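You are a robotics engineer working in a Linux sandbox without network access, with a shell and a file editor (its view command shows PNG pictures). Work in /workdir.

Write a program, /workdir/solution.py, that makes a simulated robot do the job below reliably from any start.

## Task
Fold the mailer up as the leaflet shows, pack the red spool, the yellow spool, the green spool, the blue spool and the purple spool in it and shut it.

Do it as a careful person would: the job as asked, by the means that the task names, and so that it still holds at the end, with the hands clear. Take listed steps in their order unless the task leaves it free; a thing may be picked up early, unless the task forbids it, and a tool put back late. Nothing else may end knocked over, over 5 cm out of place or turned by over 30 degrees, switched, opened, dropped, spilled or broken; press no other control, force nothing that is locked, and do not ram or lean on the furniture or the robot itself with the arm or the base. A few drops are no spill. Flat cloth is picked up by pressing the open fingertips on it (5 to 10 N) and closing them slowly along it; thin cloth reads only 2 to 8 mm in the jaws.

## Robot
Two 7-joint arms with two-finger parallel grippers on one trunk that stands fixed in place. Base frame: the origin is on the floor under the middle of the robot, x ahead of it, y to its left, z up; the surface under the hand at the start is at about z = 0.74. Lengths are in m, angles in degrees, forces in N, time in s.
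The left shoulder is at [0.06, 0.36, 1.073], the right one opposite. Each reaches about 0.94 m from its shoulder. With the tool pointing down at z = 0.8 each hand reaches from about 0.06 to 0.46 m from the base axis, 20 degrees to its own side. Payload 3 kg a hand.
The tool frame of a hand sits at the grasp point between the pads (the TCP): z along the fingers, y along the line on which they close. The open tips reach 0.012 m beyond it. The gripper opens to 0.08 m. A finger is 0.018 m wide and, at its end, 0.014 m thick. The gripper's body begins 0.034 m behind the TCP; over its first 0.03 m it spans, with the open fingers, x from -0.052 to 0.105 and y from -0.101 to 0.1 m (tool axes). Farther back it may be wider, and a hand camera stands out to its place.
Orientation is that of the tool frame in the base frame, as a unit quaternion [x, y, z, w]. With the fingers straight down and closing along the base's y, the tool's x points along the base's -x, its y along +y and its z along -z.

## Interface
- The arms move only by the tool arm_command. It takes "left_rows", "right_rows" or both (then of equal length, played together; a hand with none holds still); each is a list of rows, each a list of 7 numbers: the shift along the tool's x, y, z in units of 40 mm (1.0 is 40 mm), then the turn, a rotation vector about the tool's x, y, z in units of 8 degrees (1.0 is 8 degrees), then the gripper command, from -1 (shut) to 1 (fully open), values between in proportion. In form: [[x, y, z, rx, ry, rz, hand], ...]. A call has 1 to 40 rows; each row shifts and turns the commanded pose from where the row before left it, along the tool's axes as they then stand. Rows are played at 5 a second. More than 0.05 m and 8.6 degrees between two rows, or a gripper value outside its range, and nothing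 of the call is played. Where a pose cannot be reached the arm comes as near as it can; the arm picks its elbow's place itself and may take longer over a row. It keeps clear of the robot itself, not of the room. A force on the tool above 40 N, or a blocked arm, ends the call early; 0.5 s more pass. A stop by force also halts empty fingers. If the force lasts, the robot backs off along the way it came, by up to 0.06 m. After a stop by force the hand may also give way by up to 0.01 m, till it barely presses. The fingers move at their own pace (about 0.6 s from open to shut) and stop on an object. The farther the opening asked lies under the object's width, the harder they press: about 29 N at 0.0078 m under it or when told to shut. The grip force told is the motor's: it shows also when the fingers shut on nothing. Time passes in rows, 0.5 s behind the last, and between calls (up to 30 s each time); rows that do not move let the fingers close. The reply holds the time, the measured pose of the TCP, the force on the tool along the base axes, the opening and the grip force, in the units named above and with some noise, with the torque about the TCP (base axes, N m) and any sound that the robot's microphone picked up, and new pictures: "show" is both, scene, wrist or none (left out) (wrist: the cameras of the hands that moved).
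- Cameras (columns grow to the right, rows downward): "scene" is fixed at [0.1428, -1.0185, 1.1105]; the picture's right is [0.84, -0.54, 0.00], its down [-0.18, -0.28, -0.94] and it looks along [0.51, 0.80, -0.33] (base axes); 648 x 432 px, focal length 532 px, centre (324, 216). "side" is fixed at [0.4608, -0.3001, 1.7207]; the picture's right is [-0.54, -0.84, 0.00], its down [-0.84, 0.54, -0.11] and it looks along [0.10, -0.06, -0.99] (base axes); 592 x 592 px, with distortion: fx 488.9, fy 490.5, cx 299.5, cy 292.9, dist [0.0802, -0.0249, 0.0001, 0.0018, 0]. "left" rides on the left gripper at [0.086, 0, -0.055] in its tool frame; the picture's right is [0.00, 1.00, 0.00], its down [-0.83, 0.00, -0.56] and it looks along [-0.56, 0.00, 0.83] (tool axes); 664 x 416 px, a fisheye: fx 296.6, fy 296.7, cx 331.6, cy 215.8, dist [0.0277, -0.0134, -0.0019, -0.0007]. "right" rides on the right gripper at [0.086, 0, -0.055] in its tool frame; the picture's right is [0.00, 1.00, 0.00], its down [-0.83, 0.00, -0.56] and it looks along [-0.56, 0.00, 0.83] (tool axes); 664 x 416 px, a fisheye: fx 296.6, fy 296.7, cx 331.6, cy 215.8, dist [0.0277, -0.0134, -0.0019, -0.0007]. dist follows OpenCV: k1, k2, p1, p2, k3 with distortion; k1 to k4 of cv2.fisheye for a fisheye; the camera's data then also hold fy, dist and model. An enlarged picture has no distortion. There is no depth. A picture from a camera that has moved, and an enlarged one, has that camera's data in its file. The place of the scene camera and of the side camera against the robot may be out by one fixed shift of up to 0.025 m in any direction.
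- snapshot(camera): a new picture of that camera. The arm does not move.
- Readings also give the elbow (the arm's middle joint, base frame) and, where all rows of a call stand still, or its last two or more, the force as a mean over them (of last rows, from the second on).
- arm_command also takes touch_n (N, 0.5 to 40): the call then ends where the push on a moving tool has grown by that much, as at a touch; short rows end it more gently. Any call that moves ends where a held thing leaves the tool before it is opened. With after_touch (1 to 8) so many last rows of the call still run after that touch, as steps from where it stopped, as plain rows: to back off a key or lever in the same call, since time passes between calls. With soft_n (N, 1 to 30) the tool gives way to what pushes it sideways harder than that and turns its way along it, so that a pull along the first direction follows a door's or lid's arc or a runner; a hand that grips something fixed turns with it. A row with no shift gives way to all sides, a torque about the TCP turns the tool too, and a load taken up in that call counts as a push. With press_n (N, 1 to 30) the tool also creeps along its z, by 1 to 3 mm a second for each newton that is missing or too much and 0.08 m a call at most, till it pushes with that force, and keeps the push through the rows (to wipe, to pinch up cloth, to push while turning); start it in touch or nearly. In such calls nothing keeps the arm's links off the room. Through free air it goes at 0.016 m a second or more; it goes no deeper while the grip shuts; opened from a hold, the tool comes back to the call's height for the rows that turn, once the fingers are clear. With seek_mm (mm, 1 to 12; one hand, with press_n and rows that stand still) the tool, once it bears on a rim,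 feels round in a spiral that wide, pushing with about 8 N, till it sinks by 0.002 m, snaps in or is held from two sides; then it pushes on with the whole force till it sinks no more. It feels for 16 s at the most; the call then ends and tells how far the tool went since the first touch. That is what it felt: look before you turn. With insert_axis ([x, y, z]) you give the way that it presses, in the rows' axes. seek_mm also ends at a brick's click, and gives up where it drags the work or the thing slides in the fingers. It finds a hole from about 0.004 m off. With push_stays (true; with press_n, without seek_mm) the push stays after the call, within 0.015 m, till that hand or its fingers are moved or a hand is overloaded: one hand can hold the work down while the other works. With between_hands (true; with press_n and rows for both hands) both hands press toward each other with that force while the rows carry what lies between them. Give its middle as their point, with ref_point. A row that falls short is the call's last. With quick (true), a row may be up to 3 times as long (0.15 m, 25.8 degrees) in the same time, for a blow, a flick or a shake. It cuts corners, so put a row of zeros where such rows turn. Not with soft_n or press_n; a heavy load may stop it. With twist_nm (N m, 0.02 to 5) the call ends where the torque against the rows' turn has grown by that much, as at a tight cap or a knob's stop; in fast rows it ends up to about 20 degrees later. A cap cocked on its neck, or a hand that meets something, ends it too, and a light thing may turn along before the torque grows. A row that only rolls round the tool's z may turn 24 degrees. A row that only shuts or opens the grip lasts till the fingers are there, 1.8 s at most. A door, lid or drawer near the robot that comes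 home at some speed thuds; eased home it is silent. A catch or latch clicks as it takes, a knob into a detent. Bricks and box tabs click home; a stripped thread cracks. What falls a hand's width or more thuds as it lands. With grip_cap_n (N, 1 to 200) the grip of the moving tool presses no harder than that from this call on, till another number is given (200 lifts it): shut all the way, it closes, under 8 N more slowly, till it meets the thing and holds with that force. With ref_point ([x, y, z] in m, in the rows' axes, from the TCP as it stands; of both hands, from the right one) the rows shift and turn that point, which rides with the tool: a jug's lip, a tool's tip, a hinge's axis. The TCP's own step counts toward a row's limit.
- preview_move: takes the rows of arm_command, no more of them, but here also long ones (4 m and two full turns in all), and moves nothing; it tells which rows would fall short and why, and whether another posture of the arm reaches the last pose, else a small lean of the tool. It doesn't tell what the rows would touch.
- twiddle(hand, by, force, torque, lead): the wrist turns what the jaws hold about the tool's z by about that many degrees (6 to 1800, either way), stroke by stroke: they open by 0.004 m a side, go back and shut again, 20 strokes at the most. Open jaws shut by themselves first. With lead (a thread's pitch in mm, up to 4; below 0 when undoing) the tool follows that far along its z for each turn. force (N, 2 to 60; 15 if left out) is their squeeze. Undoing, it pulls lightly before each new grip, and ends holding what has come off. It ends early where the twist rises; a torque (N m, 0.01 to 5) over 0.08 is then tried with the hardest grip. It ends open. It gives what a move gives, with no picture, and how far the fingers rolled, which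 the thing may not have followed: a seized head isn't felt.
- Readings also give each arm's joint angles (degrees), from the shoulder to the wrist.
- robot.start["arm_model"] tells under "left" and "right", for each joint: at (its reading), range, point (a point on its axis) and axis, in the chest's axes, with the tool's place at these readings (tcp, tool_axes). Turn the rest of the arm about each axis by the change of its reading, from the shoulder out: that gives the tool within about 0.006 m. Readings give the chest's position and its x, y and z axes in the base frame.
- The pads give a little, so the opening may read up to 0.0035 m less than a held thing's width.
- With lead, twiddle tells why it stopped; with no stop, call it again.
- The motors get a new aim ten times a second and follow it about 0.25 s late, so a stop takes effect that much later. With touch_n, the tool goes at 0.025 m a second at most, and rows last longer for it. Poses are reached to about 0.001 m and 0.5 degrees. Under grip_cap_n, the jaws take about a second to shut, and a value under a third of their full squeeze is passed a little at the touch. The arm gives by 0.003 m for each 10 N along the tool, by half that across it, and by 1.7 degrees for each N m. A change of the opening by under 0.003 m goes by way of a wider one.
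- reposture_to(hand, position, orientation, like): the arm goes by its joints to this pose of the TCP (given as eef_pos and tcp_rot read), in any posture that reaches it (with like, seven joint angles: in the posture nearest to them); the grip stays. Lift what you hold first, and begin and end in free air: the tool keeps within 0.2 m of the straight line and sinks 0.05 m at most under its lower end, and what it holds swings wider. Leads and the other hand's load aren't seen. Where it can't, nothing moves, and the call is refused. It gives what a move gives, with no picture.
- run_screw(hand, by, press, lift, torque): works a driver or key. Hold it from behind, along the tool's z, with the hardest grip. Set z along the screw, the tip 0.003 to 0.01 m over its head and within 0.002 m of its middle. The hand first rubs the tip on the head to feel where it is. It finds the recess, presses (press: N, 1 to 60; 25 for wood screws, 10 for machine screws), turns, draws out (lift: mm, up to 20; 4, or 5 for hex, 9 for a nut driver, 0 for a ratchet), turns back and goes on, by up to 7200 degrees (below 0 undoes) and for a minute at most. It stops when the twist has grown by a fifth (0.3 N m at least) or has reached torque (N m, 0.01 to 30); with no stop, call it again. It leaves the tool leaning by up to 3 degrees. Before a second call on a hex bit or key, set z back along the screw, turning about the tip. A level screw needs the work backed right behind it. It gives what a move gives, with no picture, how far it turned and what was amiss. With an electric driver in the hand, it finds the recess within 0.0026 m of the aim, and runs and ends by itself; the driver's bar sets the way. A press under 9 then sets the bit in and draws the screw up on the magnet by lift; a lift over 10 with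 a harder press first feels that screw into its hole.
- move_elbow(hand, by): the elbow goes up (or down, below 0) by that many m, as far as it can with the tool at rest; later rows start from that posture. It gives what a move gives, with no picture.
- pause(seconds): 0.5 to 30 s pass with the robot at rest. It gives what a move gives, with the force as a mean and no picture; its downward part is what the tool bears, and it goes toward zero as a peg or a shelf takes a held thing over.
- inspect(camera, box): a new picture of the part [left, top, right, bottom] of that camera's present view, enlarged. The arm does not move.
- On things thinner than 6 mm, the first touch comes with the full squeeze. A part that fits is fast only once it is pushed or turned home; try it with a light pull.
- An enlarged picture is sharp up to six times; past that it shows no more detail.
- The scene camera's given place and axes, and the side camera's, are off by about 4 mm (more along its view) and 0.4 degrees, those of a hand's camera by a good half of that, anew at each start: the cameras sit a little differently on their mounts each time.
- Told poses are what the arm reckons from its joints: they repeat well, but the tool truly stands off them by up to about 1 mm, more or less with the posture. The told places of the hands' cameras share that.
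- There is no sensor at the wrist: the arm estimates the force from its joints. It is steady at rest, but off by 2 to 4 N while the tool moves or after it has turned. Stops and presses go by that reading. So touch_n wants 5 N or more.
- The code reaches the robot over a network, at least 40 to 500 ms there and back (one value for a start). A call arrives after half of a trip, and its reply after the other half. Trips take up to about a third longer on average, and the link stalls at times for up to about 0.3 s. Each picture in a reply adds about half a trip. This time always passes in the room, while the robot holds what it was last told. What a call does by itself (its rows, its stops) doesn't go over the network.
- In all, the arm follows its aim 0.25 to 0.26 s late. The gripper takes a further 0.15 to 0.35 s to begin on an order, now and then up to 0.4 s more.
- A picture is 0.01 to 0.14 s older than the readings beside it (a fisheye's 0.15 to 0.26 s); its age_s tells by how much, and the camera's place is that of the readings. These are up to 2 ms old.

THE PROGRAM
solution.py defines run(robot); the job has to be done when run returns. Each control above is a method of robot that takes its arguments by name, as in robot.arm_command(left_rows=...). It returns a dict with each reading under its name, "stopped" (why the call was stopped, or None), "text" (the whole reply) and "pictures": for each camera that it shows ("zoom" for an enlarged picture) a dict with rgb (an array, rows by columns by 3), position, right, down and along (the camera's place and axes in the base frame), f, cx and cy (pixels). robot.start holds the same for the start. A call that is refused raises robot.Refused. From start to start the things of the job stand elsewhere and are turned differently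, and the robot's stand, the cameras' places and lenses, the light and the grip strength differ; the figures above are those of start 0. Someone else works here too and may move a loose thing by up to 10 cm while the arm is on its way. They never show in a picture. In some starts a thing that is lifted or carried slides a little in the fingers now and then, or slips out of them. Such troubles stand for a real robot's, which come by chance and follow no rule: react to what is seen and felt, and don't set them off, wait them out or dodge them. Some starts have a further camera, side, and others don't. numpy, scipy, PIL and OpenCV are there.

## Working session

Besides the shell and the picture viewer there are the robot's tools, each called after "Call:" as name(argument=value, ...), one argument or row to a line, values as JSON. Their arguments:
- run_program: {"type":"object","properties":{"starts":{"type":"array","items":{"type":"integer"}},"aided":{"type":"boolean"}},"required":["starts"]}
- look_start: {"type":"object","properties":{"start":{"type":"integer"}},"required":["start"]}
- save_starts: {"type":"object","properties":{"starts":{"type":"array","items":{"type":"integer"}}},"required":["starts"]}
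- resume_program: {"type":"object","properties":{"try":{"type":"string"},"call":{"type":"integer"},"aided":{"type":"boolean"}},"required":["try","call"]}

Start 0 reads:
t: 0.0
left_eef_pos: [0.4789, -0.0775, 1.0564]
left_tcp_rot: [0.0, 1.0, 0.0, 0.0]
left_wrist_force: [0.0, 0.0, 0.0]
left_moment: [0.0, 0.0, 0.0]
left_opening: 0.08
left_finger_force: 0.1
left_joint angles: [43.3, 10.6, 3.2, 107.0, -0.6, 62.4, 46.7]
left_elbow: [0.1581, 0.261, 1.3683]
right_eef_pos: [0.3781, -0.4468, 1.0428]
right_tcp_rot: [0.0, 1.0, 0.0, -0.001]
right_wrist_force: [0.0, 0.0, 0.0]
right_moment: [0.0, 0.0, 0.0]
right_opening: 0.08
right_finger_force: 0.1
right_joint angles: [-17.2, -38.4, 1.9, 158.6, 1.3, 59.9, -16.3]
right_elbow: [-0.0649, -0.319, 1.3719]
chest position: [-0.0001, -0.0, 1.0731]
chest axes: [[1.0, 0.0004, 0.0], [-0.0004, 1.0, 0.0], [0.0, 0.0, 1.0]]
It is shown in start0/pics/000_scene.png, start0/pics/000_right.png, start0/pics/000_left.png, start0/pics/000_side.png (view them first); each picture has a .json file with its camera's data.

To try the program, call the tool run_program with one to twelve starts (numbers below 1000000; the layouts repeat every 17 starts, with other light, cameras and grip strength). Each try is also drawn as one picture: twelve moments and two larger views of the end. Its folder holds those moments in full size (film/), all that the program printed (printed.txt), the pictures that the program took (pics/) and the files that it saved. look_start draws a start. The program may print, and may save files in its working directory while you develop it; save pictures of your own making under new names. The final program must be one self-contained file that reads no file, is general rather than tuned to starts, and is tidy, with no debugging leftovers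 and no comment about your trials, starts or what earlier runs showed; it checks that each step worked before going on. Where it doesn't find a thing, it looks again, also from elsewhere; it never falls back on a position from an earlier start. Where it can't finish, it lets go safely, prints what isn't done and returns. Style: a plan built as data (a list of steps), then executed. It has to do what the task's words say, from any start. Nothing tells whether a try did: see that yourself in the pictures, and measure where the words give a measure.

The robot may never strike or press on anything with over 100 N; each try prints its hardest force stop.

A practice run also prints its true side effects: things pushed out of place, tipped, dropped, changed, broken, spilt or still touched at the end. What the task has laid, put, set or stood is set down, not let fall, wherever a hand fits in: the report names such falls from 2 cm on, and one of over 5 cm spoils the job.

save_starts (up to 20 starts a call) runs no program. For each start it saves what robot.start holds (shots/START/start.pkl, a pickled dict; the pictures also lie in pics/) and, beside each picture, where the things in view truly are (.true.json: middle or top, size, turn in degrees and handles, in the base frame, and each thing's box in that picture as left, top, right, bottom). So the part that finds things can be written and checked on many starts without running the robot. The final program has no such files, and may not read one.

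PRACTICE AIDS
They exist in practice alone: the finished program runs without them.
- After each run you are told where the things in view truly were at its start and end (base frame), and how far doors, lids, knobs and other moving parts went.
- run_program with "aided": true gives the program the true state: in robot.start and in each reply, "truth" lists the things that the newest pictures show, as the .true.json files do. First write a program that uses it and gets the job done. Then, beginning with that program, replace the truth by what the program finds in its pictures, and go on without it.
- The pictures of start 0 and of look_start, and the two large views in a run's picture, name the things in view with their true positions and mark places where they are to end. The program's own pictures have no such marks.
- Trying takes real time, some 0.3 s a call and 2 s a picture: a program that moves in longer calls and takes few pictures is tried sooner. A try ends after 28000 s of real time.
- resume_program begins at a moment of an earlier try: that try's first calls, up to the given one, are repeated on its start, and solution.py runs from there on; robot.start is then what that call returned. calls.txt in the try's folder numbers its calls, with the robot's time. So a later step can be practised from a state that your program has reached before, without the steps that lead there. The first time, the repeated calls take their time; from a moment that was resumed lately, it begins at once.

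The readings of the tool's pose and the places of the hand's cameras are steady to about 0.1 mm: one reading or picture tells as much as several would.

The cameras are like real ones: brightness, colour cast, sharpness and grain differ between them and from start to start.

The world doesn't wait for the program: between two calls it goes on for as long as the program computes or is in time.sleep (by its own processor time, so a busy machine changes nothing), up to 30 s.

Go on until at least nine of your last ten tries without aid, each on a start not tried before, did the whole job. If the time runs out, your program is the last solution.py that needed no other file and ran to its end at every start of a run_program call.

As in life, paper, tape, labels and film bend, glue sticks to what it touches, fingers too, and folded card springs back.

```bash
cd /workdir; ls -laR . | head -50; cat start0/pics/*.json; nproc; free -g; python3 -c "import cv2, scipy, numpy; print(cv2.__version__, scipy.__version__, numpy.__version__)"; pip list 2>/dev/null
```

```text
.:
total 16
drwxr-xr-x  4 agent agent 4096 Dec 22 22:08 .
drwxr-xr-x 22 root  root  4096 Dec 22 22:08 ..
drwxr-xr-x  2 agent agent 4096 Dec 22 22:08 pics
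drwxr-xr-x  3 agent agent 4096 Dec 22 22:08 start0

./pics:
total 8
drwxr-xr-x 2 agent agent 4096 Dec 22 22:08 .
drwxr-xr-x 4 agent agent 4096 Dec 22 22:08 ..

./start0:
total 12
drwxr-xr-x 3 agent agent 4096 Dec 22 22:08 .
drwxr-xr-x 4 agent agent 4096 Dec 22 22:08 ..
drwxr-xr-x 2 agent agent 4096 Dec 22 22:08 pics

./start0/pics:
total 1840
drwxr-xr-x 2 agent agent   4096 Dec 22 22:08 .
drwxr-xr-x 3 agent agent   4096 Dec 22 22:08 ..
-rw-r--r-- 1 agent agent    275 Jan  1  1970 000_left.json
-rw-r--r-- 1 agent agent 416481 Jan  1  1970 000_left.png
-rw-r--r-- 1 agent agent    275 Jan  1  1970 000_right.json
-rw-r--r-- 1 agent agent 393576 Jan  1  1970 000_right.png
-rw-r--r-- 1 agent agent    195 Jan  1  1970 000_scene.json
-rw-r--r-- 1 agent agent 489611 Jan  1  1970 000_scene.png
-rw-r--r-- 1 agent agent    277 Jan  1  1970 000_side.json
-rw-r--r-- 1 agent agent 552820 Jan  1  1970 000_side.png
{"position": [0.3933, -0.0773, 1.1118], "right": [-0.0007, 1.0, -0.0007], "down": [0.8272, 0.001, 0.5619], "along": [0.5619, -0.0002, -0.8272], "f": 296.6, "cx": 331.6, "cy": 215.8, "fy": 296.7, "dist": [0.0277, -0.0134, -0.0019, -0.0007], "model": "fisheye", "age_s": 0.165}{"position": [0.2921, -0.4468, 1.0967], "right": [-0.0005, 1.0, -0.001], "down": [0.8281, 0.0009, 0.5607], "along": [0.5607, -0.0005, -0.8281], "f": 296.6, "cx": 331.6, "cy": 215.8, "fy": 296.7, "dist": [0.0277, -0.0134, -0.0019, -0.0007], "model": "fisheye", "age_s": 0.199}{"position": [0.1428, -1.0185, 1.1105], "right": [0.8442, -0.536, 0.0], "down": [-0.179, -0.282, -0.9426], "along": [0.5052, 0.7958, -0.334], "f": 532.0, "cx": 324.0, "cy": 216.0, "age_s": 0.122}{"position": [0.4608, -0.3001, 1.7207], "right": [-0.5406, -0.8413, 0.0], "down": [-0.8358, 0.537, -0.1142], "along": [0.0961, -0.0617, -0.9935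], "f": 488.9, "cx": 299.5, "cy": 292.9, "fy": 490.5, "dist": [0.0802, -0.0249, 0.0001, 0.0018, 0], "model": "radial", "age_s": 0.128}2
               total        used        free      shared  buff/cache   available
Mem:               3           0           3           0           0           3
Swap:              0           0           0
4.12.0 1.16.1 2.3.5
```

View /workdir/start0/pics/000_scene.png

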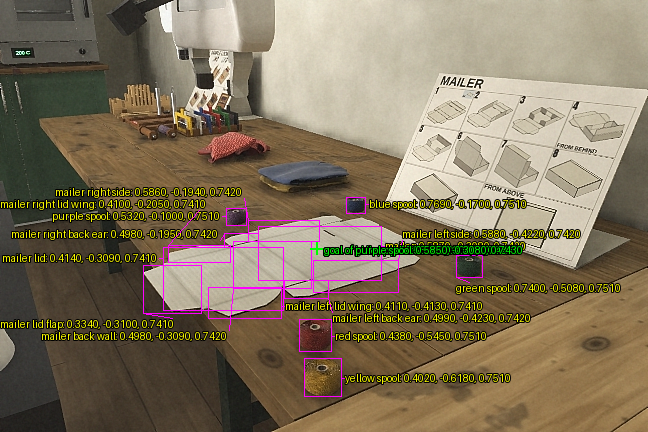

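View /workdir/start0/pics/000_side.png

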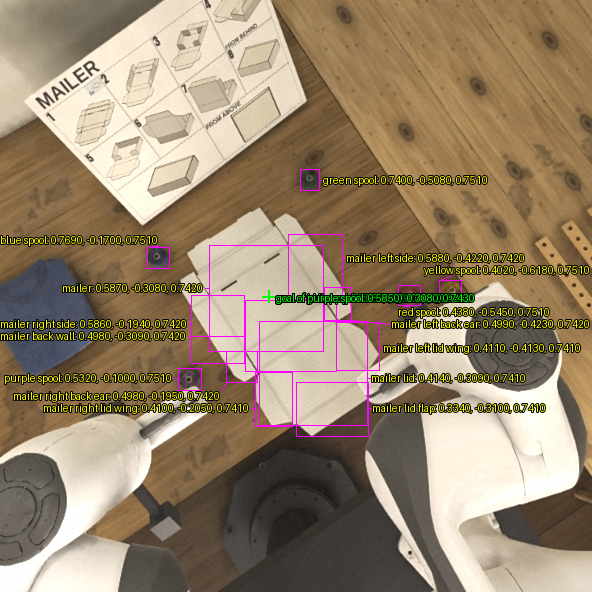

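View /workdir/start0/pics/000_left.png

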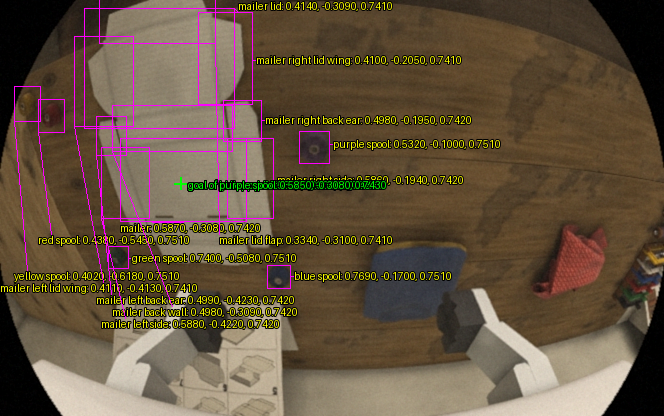

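View /workdir/start0/pics/000_right.png

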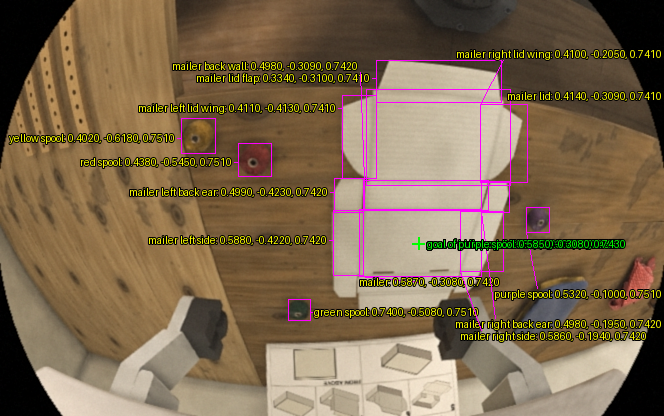

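Call:
save_starts(
  starts=[0,1,2,3,4,5,6,7,8,9,10,11,12,13,14,15,16],
)

```text
shots/0: start.pkl, pics/000_scene.true.json, pics/000_right.true.json, pics/000_left.true.json, pics/000_side.true.json
shots/1: start.pkl, pics/000_scene.true.json, pics/000_right.true.json, pics/000_left.true.json, pics/000_side.true.json
shots/2: start.pkl, pics/000_scene.true.json, pics/000_right.true.json, pics/000_left.true.json, pics/000_side.true.json
shots/3: start.pkl, pics/000_scene.true.json, pics/000_right.true.json, pics/000_left.true.json, pics/000_side.true.json
shots/4: start.pkl, pics/000_scene.true.json, pics/000_right.true.json, pics/000_left.true.json, pics/000_side.true.json
shots/5: start.pkl, pics/000_scene.true.json, pics/000_right.true.json, pics/000_left.true.json, pics/000_side.true.json
shots/6: start.pkl, pics/000_scene.true.json, pics/000_right.true.json, pics/000_left.true.json, pics/000_side.true.json
shots/7: start.pkl, pics/000_scene.true.json, pics/000_right.true.json, pics/000_left.true.json, pics/000_side.true.json
shots/8: start.pkl, pics/000_scene.true.json, pics/000_right.true.json, pics/000_left.true.json, pics/000_side.true.json
shots/9: start.pkl, pics/000_scene.true.json, pics/000_right.true.json, pics/000_left.true.json, pics/000_side.true.json
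shots/10: start.pkl, pics/000_scene.true.json, pics/000_right.true.json, pics/000_left.true.json, pics/000_side.true.json
shots/11: start.pkl, pics/000_scene.true.json, pics/000_right.true.json, pics/000_left.true.json, pics/000_side.true.json
shots/12: start.pkl, pics/000_scene.true.json, pics/000_right.true.json, pics/000_left.true.json, pics/000_side.true.json
shots/13: start.pkl, pics/000_scene.true.json, pics/000_right.true.json, pics/000_left.true.json, pics/000_side.true.json
shots/14: start.pkl, pics/000_scene.true.json, pics/000_right.true.json, pics/000_left.true.json, pics/000_side.true.json
shots/15: start.pkl, pics/000_scene.true.json, pics/000_right.true.json, pics/000_left.true.json, pics/000_side.true.json
shots/16: start.pkl, pics/000_scene.true.json, pics/000_right.true.json, pics/000_left.true.json, pics/000_side.true.json
```

```bash
cd /workdir; ls shots/0 shots/0/pics; cat shots/0/pics/000_side.true.json; echo; python3 -c "
import pickle
d=pickle.load(open('shots/0/start.pkl','rb'))
for k,v in d.items():
    if k=='pictures':
        for c,p in v.items(): print(c,{a:(b if a!='rgb' else b.shape) for a,b in p.items()})
    else: print(k,v)
"
```

```text
shots/0:
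pics
start.pkl

shots/0/pics:
000_left.json
000_left.png
000_left.true.json
000_right.json
000_right.png
000_right.true.json
000_scene.json
000_scene.png
000_scene.true.json
000_side.json
000_side.png
000_side.true.json
{"time_s": 0.0, "things": [{"name": "mailer", "centre": [0.587, -0.308, 0.742], "size": [0.183, 0.133, 0.003], "yaw": 90.0, "tilt": 0, "foot_top_z": [0.74, 0.743], "box": [209, 245, 323, 351]}, {"name": "red spool", "centre": [0.438, -0.545, 0.751], "size": [0.038, 0.038, 0.022], "yaw": -1.0, "tilt": 0, "foot_top_z": [0.74, 0.762], "box": [398, 285, 420, 305]}, {"name": "mailer inside", "top": [0.585, -0.308, 0.743], "size": [0.156, 0.096], "yaw": 90.0}, {"name": "yellow spool", "centre": [0.402, -0.618, 0.751], "size": [0.038, 0.038, 0.022], "yaw": 131.0, "tilt": 0, "foot_top_z": [0.74, 0.762], "box": [439, 280, 461, 301]}, {"name": "green spool", "centre": [0.74, -0.508, 0.751], "size": [0.038, 0.038, 0.022], "yaw": 144.0, "tilt": 0, "foot_top_z": [0.74, 0.762], "box": [300, 169, 319, 190]}, {"name": "blue spool", "centre": [0.769, -0.17, 0.751], "size": [0.038, 0.038, 0.022], "yaw": -123.0, "tilt": 0, "foot_top_z": [0.74, 0.762], "box": [147, 247, 169, 268]}, {"name": "purple spool", "centre": [0.532, -0.1, 0.751], "size": [0.038, 0.038, 0.022], "yaw": 152.0, "tilt": 0, "foot_top_z": [0.74, 0.762], "box": [178, 368, 201, 390]}, {"name": "mailer left lid wing", "centre": [0.411, -0.413, 0.741], "handles": [[0.401, -0.425, 0.741]], "moves": "turns", "axis": [-1.0, -0.01, 0.0], "pivot": [0.414, -0.396, 0.741], "now": 0.0, "shut_open": [90.0, 0.0], "box": [336, 322, 379, 370]}, {"name": "mailer left back ear", "centre": [0.499, -0.423, 0.742], "handles": [[0.48, -0.414, 0.742]], "moves": "turns", "axis": [-0.01, 1.0, 0.0], "pivot": [0.524, -0.423, 0.742],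 "now": 0.0, "shut_open": [90.0, 0.0], "box": [324, 287, 351, 320]}, {"name": "mailer lid", "centre": [0.414, -0.309, 0.741], "moves": "turns", "axis": [-0.01, 1.0, 0.0], "pivot": [0.475, -0.309, 0.741], "now": 0.0, "shut_open": [90.0, 0.0], "box": [259, 321, 367, 425]}, {"name": "mailer lid flap", "centre": [0.334, -0.31, 0.741], "handles": [[0.323, -0.31, 0.741]], "moves": "turns", "axis": [-0.01, 1.0, 0.0], "pivot": [0.352, -0.31, 0.741], "now": -0.0, "shut_open": [90.0, 0.0], "box": [296, 382, 368, 436]}, {"name": "mailer right back ear", "centre": [0.498, -0.195, 0.742], "handles": [[0.479, -0.199, 0.742]], "moves": "turns", "axis": [-0.01, 1.0, 0.0], "pivot": [0.523, -0.194, 0.742], "now": 0.0, "shut_open": [90.0, 0.0], "box": [226, 351, 257, 382]}, {"name": "mailer right lid wing", "centre": [0.41, -0.205, 0.741], "handles": [[0.4, -0.193, 0.741]], "moves": "turns", "axis": [1.0, 0.01, 0.0], "pivot": [0.413, -0.222, 0.741], "now": 0.0, "shut_open": [90.0, 0.0], "box": [255, 372, 292, 426]}, {"name": "mailer back wall", "centre": [0.498, -0.309, 0.742], "moves": "turns", "axis": [-0.01, 1.0, 0.0], "pivot": [0.52, -0.309, 0.742], "now": -0.0, "shut_open": [90.0, 0.0], "box": [245, 300, 336, 371]}, {"name": "mailer right side", "centre": [0.586, -0.194, 0.742], "moves": "turns", "axis": [1.0, 0.01, 0.0], "pivot": [0.586, -0.217, 0.742], "now": -0.0, "shut_open": [90.0, 0.0], "box": [191, 295, 244, 363]}, {"name": "mailer left side", "centre": [0.588, -0.422, 0.742], "moves": "turns", "axis": [-1.0, -0.01, 0.0], "pivot": [0.587, -0.4, 0.742], "now": -0.0, "shut_open": [90.0, 0.0], "box": [288, 234, 342, 299]}]}
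stopped None
text t: 0.0
left_eef_pos: [0.4789, -0.0775, 1.0564]
left_tcp_rot: [0.0, 1.0, 0.0, 0.0]
left_wrist_force: [0.0, 0.0, 0.0]
left_moment: [0.0, 0.0, 0.0]
left_opening: 0.08
left_finger_force: 0.1
left_joint angles: [43.3, 10.6, 3.2, 107.0, -0.6, 62.4, 46.7]
left_elbow: [0.1581, 0.261, 1.3683]
right_eef_pos: [0.3781, -0.4468, 1.0428]
right_tcp_rot: [0.0, 1.0, 0.0, -0.001]
right_wrist_force: [0.0, 0.0, 0.0]
right_moment: [0.0, 0.0, 0.0]
right_opening: 0.08
right_finger_force: 0.1
right_joint angles: [-17.2, -38.4, 1.9, 158.6, 1.3, 59.9, -16.3]
right_elbow: [-0.0649, -0.319, 1.3719]
chest position: [-0.0001, -0.0, 1.0731]
chest axes: [[1.0, 0.0004, 0.0], [-0.0004, 1.0, 0.0], [0.0, 0.0, 1.0]]
t 0.0
left_eef_pos [0.4789, -0.0775, 1.0564]
left_tcp_rot [0.0, 1.0, 0.0, 0.0]
left_wrist_force [0.0, 0.0, 0.0]
left_moment [0.0, 0.0, 0.0]
left_opening 0.08
left_finger_force 0.1
left_joint angles [43.3, 10.6, 3.2, 107.0, -0.6, 62.4, 46.7]
left_elbow [0.1581, 0.261, 1.3683]
right_eef_pos [0.3781, -0.4468, 1.0428]
right_tcp_rot [0.0, 1.0, 0.0, -0.001]
right_wrist_force [0.0, 0.0, 0.0]
right_moment [0.0, 0.0, 0.0]
right_opening 0.08
right_finger_force 0.1
right_joint angles [-17.2, -38.4, 1.9, 158.6, 1.3, 59.9, -16.3]
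right_elbow [-0.0649, -0.319, 1.3719]
chest position [-0.0001, -0.0, 1.0731]
chest axes [[1.0, 0.0004, 0.0], [-0.0004, 1.0, 0.0], [0.0, 0.0, 1.0]]
scene {'position': array([ 0.1428, -1.0185,  1.1105]), 'right': array([ 0.8442, -0.536 ,  0.    ]), 'down': array([-0.179 , -0.282 , -0.9426]), 'along': array([ 0.5052,  0.7958, -0.334 ]), 'f': 532.0, 'cx': 324.0, 'cy': 216.0, 'age_s': 0.122, 'rgb': (432, 648, 3)}
right {'position': array([ 0.2921, -0.4468,  1.0967]), 'right': array([-5.e-04,  1.e+00, -1.e-03]), 'down': array([0.8281, 0.0009, 0.5607]), 'along': array([ 5.607e-01, -5.000e-04, -8.281e-01]), 'f': 296.6, 'cx': 331.6, 'cy': 215.8, 'fy': 296.7, 'dist': array([ 0.0277, -0.0134, -0.0019, -0.0007]), 'model': 'fisheye', 'age_s': 0.199, 'rgb': (416, 664, 3)}
left {'position': array([ 0.3933, -0.0773,  1.1118]), 'right': array([-7.e-04,  1.e+00, -7.e-04]), 'down': array([0.8272, 0.001 , 0.5619]), 'along': array([ 5.619e-01, -2.000e-04, -8.272e-01]), 'f': 296.6, 'cx': 331.6, 'cy': 215.8, 'fy': 296.7, 'dist': array([ 0.0277, -0.0134, -0.0019, -0.0007]), 'model': 'fisheye', 'age_s': 0.165, 'rgb': (416, 664, 3)}
side {'position': array([ 0.4608, -0.3001,  1.7207]), 'right': array([-0.5406, -0.8413,  0.    ]), 'down': array([-0.8358,  0.537 , -0.1142]), 'along': array([ 0.0961, -0.0617, -0.9935]), 'f': 488.9, 'cx': 299.5, 'cy': 292.9, 'fy': 490.5, 'dist': array([ 0.0802, -0.0249,  0.0001,  0.0018,  0.    ]), 'model': 'radial', 'age_s': 0.128, 'rgb': (592, 592, 3)}
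arm_model {'left': {'at': [43.31, 10.64, 3.15, 106.97, -0.64, 62.42, 46.73], 'range': [[-164.0, 164.0], [-99.0, 99.0], [-164.0, 164.0], [6.0, 174.0], [-164.0, 164.0], [-33.0, 179.0], [-209.0, 119.0]], 'point': [[0.06, 0.36, 0.0], [0.06, 0.36, 0.0], [0.1025, 0.32, 0.3106], [0.1582, 0.2611, 0.2954], [0.4185, -0.0138, 0.1906], [0.4185, -0.0138, 0.1906], [0.4788, -0.0778, 0.0836]], 'axis': [[0.0, 0.0, -1.0], [0.6859, 0.7277, 0.0], [-0.1343, 0.1266, -0.9828], [0.7242, 0.6895, -0.0102], [-0.6077, 0.6452, 0.4631], [0.7278, 0.6857, -0.0002], [0.0003, 0.0001, 1.0]], 'slides': [False, False, False, False, False, False, False], 'tcp': [0.4788, -0.0778, -0.0164], 'tool_axes': [[-1.0, -0.0004, 0.0003], [-0.0004, 1.0, -0.0001], [-0.0003, -0.0001, -1.0]]}, 'right': {'at': [-17.16, -38.39, 1.86, 158.59, 1.26, 59.86, -16.34], 'range': [[-164.0, 164.0], [-99.0, 99.0], [-164.0, 164.0], [6.0, 174.0], [-164.0, 164.0], [-33.0, 179.0], [-209.0, 119.0]], 'point': [[0.06, -0.36, 0.0], [0.06, -0.36, 0.0], [-0.1275, -0.3021, 0.2477], [-0.065, -0.3186, 0.2989], [0.2938, -0.422, 0.1769], [0.2938, -0.422, 0.1769], [0.3781, -0.4468, 0.0698]], 'axis': [[0.0, 0.0, 1.0], [0.295, 0.9555, 0.0], [-0.5934, 0.1832, 0.7838], [0.2705, 0.9625, -0.0202], [0.8291, -0.2436, -0.5032], [0.2813, 0.9596, -0.0011], [-0.0015, -0.0007, -1.0]], 'slides': [False, False, False, False, False, False, False], 'tcp': [0.3779, -0.4469, -0.0302], 'tool_axes': [[-1.0, -0.0001, 0.0015], [-0.0001, 1.0, -0.0007], [-0.0015, -0.0007, -1.0]]}}
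```

```bash
cd /workdir; mkdir -p tmp; python3 -c "
import pickle,cv2,numpy as np
ims=[];ims2=[]
for s in range(17):
    d=pickle.load(open(f'shots/{s}/start.pkl','rb'))
    print(s,{c:p['rgb'].shape for c,p in d['pictures'].items()}, d['pictures']['scene']['position'],d['pictures']['side']['position'])
    a=cv2.resize(d['pictures']['scene']['rgb'],(486,324)).copy(); cv2.putText(a,str(s),(5,25),0,1,(255,255,0),2); ims.append(a)
    a=cv2.resize(d['pictures']['side']['rgb'],(400,400)).copy(); cv2.putText(a,str(s),(5,25),0,1,(255,255,0),2); ims2.append(a)
while len(ims)<20: ims.append(ims[0]*0); ims2.append(ims2[0]*0)
cv2.imwrite('tmp/scenes.png',np.vstack([np.hstack(ims[i*4:i*4+4]) for i in range(5)])[:,:,::-1])
cv2.imwrite('tmp/sides.png',np.vstack([np.hstack(ims2[i*5:i*5+5]) for i in range(4)])[:,:,::-1])
"
```

```text
0 {'scene': (432, 648, 3), 'right': (416, 664, 3), 'left': (416, 664, 3), 'side': (592, 592, 3)} [ 0.1428 -1.0185  1.1105] [ 0.4608 -0.3001  1.7207]
1 {'scene': (432, 648, 3), 'right': (416, 664, 3), 'left': (416, 664, 3), 'side': (592, 592, 3)} [ 0.1398 -1.0486  1.2129] [ 0.3389 -0.2591  1.734 ]
2 {'scene': (432, 648, 3), 'right': (416, 664, 3), 'left': (416, 664, 3), 'side': (592, 592, 3)} [ 0.0296 -0.9294  1.2488] [ 0.3668 -0.099   1.7111]
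3 {'scene': (432, 648, 3), 'right': (416, 664, 3), 'left': (416, 664, 3), 'side': (592, 592, 3)} [-0.0236 -0.9122  1.1003] [ 0.6194 -0.283   1.6913]
4 {'scene': (432, 648, 3), 'right': (416, 664, 3), 'left': (416, 664, 3), 'side': (592, 592, 3)} [-0.0022 -0.9485  1.1434] [ 0.396  -0.1364  1.7198]
5 {'scene': (432, 648, 3), 'right': (416, 664, 3), 'left': (416, 664, 3), 'side': (592, 592, 3)} [-0.3391 -1.0338  1.0799] [ 0.3838 -0.2745  1.7016]
6 {'scene': (432, 648, 3), 'right': (416, 664, 3), 'left': (416, 664, 3), 'side': (592, 592, 3)} [ 0.0776 -1.0784  1.2267] [ 0.4564 -0.0136  1.7407]
7 {'scene': (432, 648, 3), 'right': (416, 664, 3), 'left': (416, 664, 3), 'side': (592, 592, 3)} [ 0.2802 -1.0938  1.1338] [ 0.4297 -0.2364  1.7006]
8 {'scene': (432, 648, 3), 'right': (416, 664, 3), 'left': (416, 664, 3), 'side': (592, 592, 3)} [ 0.1555 -1.0085  1.1636] [ 0.5166 -0.2832  1.7232]
9 {'scene': (432, 648, 3), 'right': (416, 664, 3), 'left': (416, 664, 3), 'side': (592, 592, 3)} [ 0.3031 -1.1024  1.2227] [ 0.395  -0.1484  1.7565]
10 {'scene': (432, 648, 3), 'right': (416, 664, 3), 'left': (416, 664, 3), 'side': (592, 592, 3)} [ 0.3381 -1.0609  1.2574] [ 0.416  -0.2717  1.7668]
11 {'scene': (432, 648, 3), 'right': (416, 664, 3), 'left': (416, 664, 3), 'side': (592, 592, 3)} [0.7913 0.5139 1.0955] [ 0.391  -0.3997  1.6829]
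12 {'scene': (432, 648, 3), 'right': (416, 664, 3), 'left': (416, 664, 3), 'side': (592, 592, 3)} [ 0.4943 -1.1017  1.2072] [ 0.2898 -0.1488  1.6601]
13 {'scene': (432, 648, 3), 'right': (416, 664, 3), 'left': (416, 664, 3), 'side': (592, 592, 3)} [-0.0658 -0.7955  1.0787] [ 0.4839 -0.1717  1.7336]
14 {'scene': (432, 648, 3), 'right': (416, 664, 3), 'left': (416, 664, 3), 'side': (592, 592, 3)} [-0.0448 -0.9141  1.123 ] [ 0.4303 -0.1426  1.7045]
15 {'scene': (432, 648, 3), 'right': (416, 664, 3), 'left': (416, 664, 3), 'side': (592, 592, 3)} [0.1271 0.7018 1.3181] [ 0.4315 -0.1926  1.7263]
16 {'scene': (432, 648, 3), 'right': (416, 664, 3), 'left': (416, 664, 3), 'side': (592, 592, 3)} [ 0.3274 -1.0117  1.1765] [ 0.4763 -0.3034  1.7206]
```

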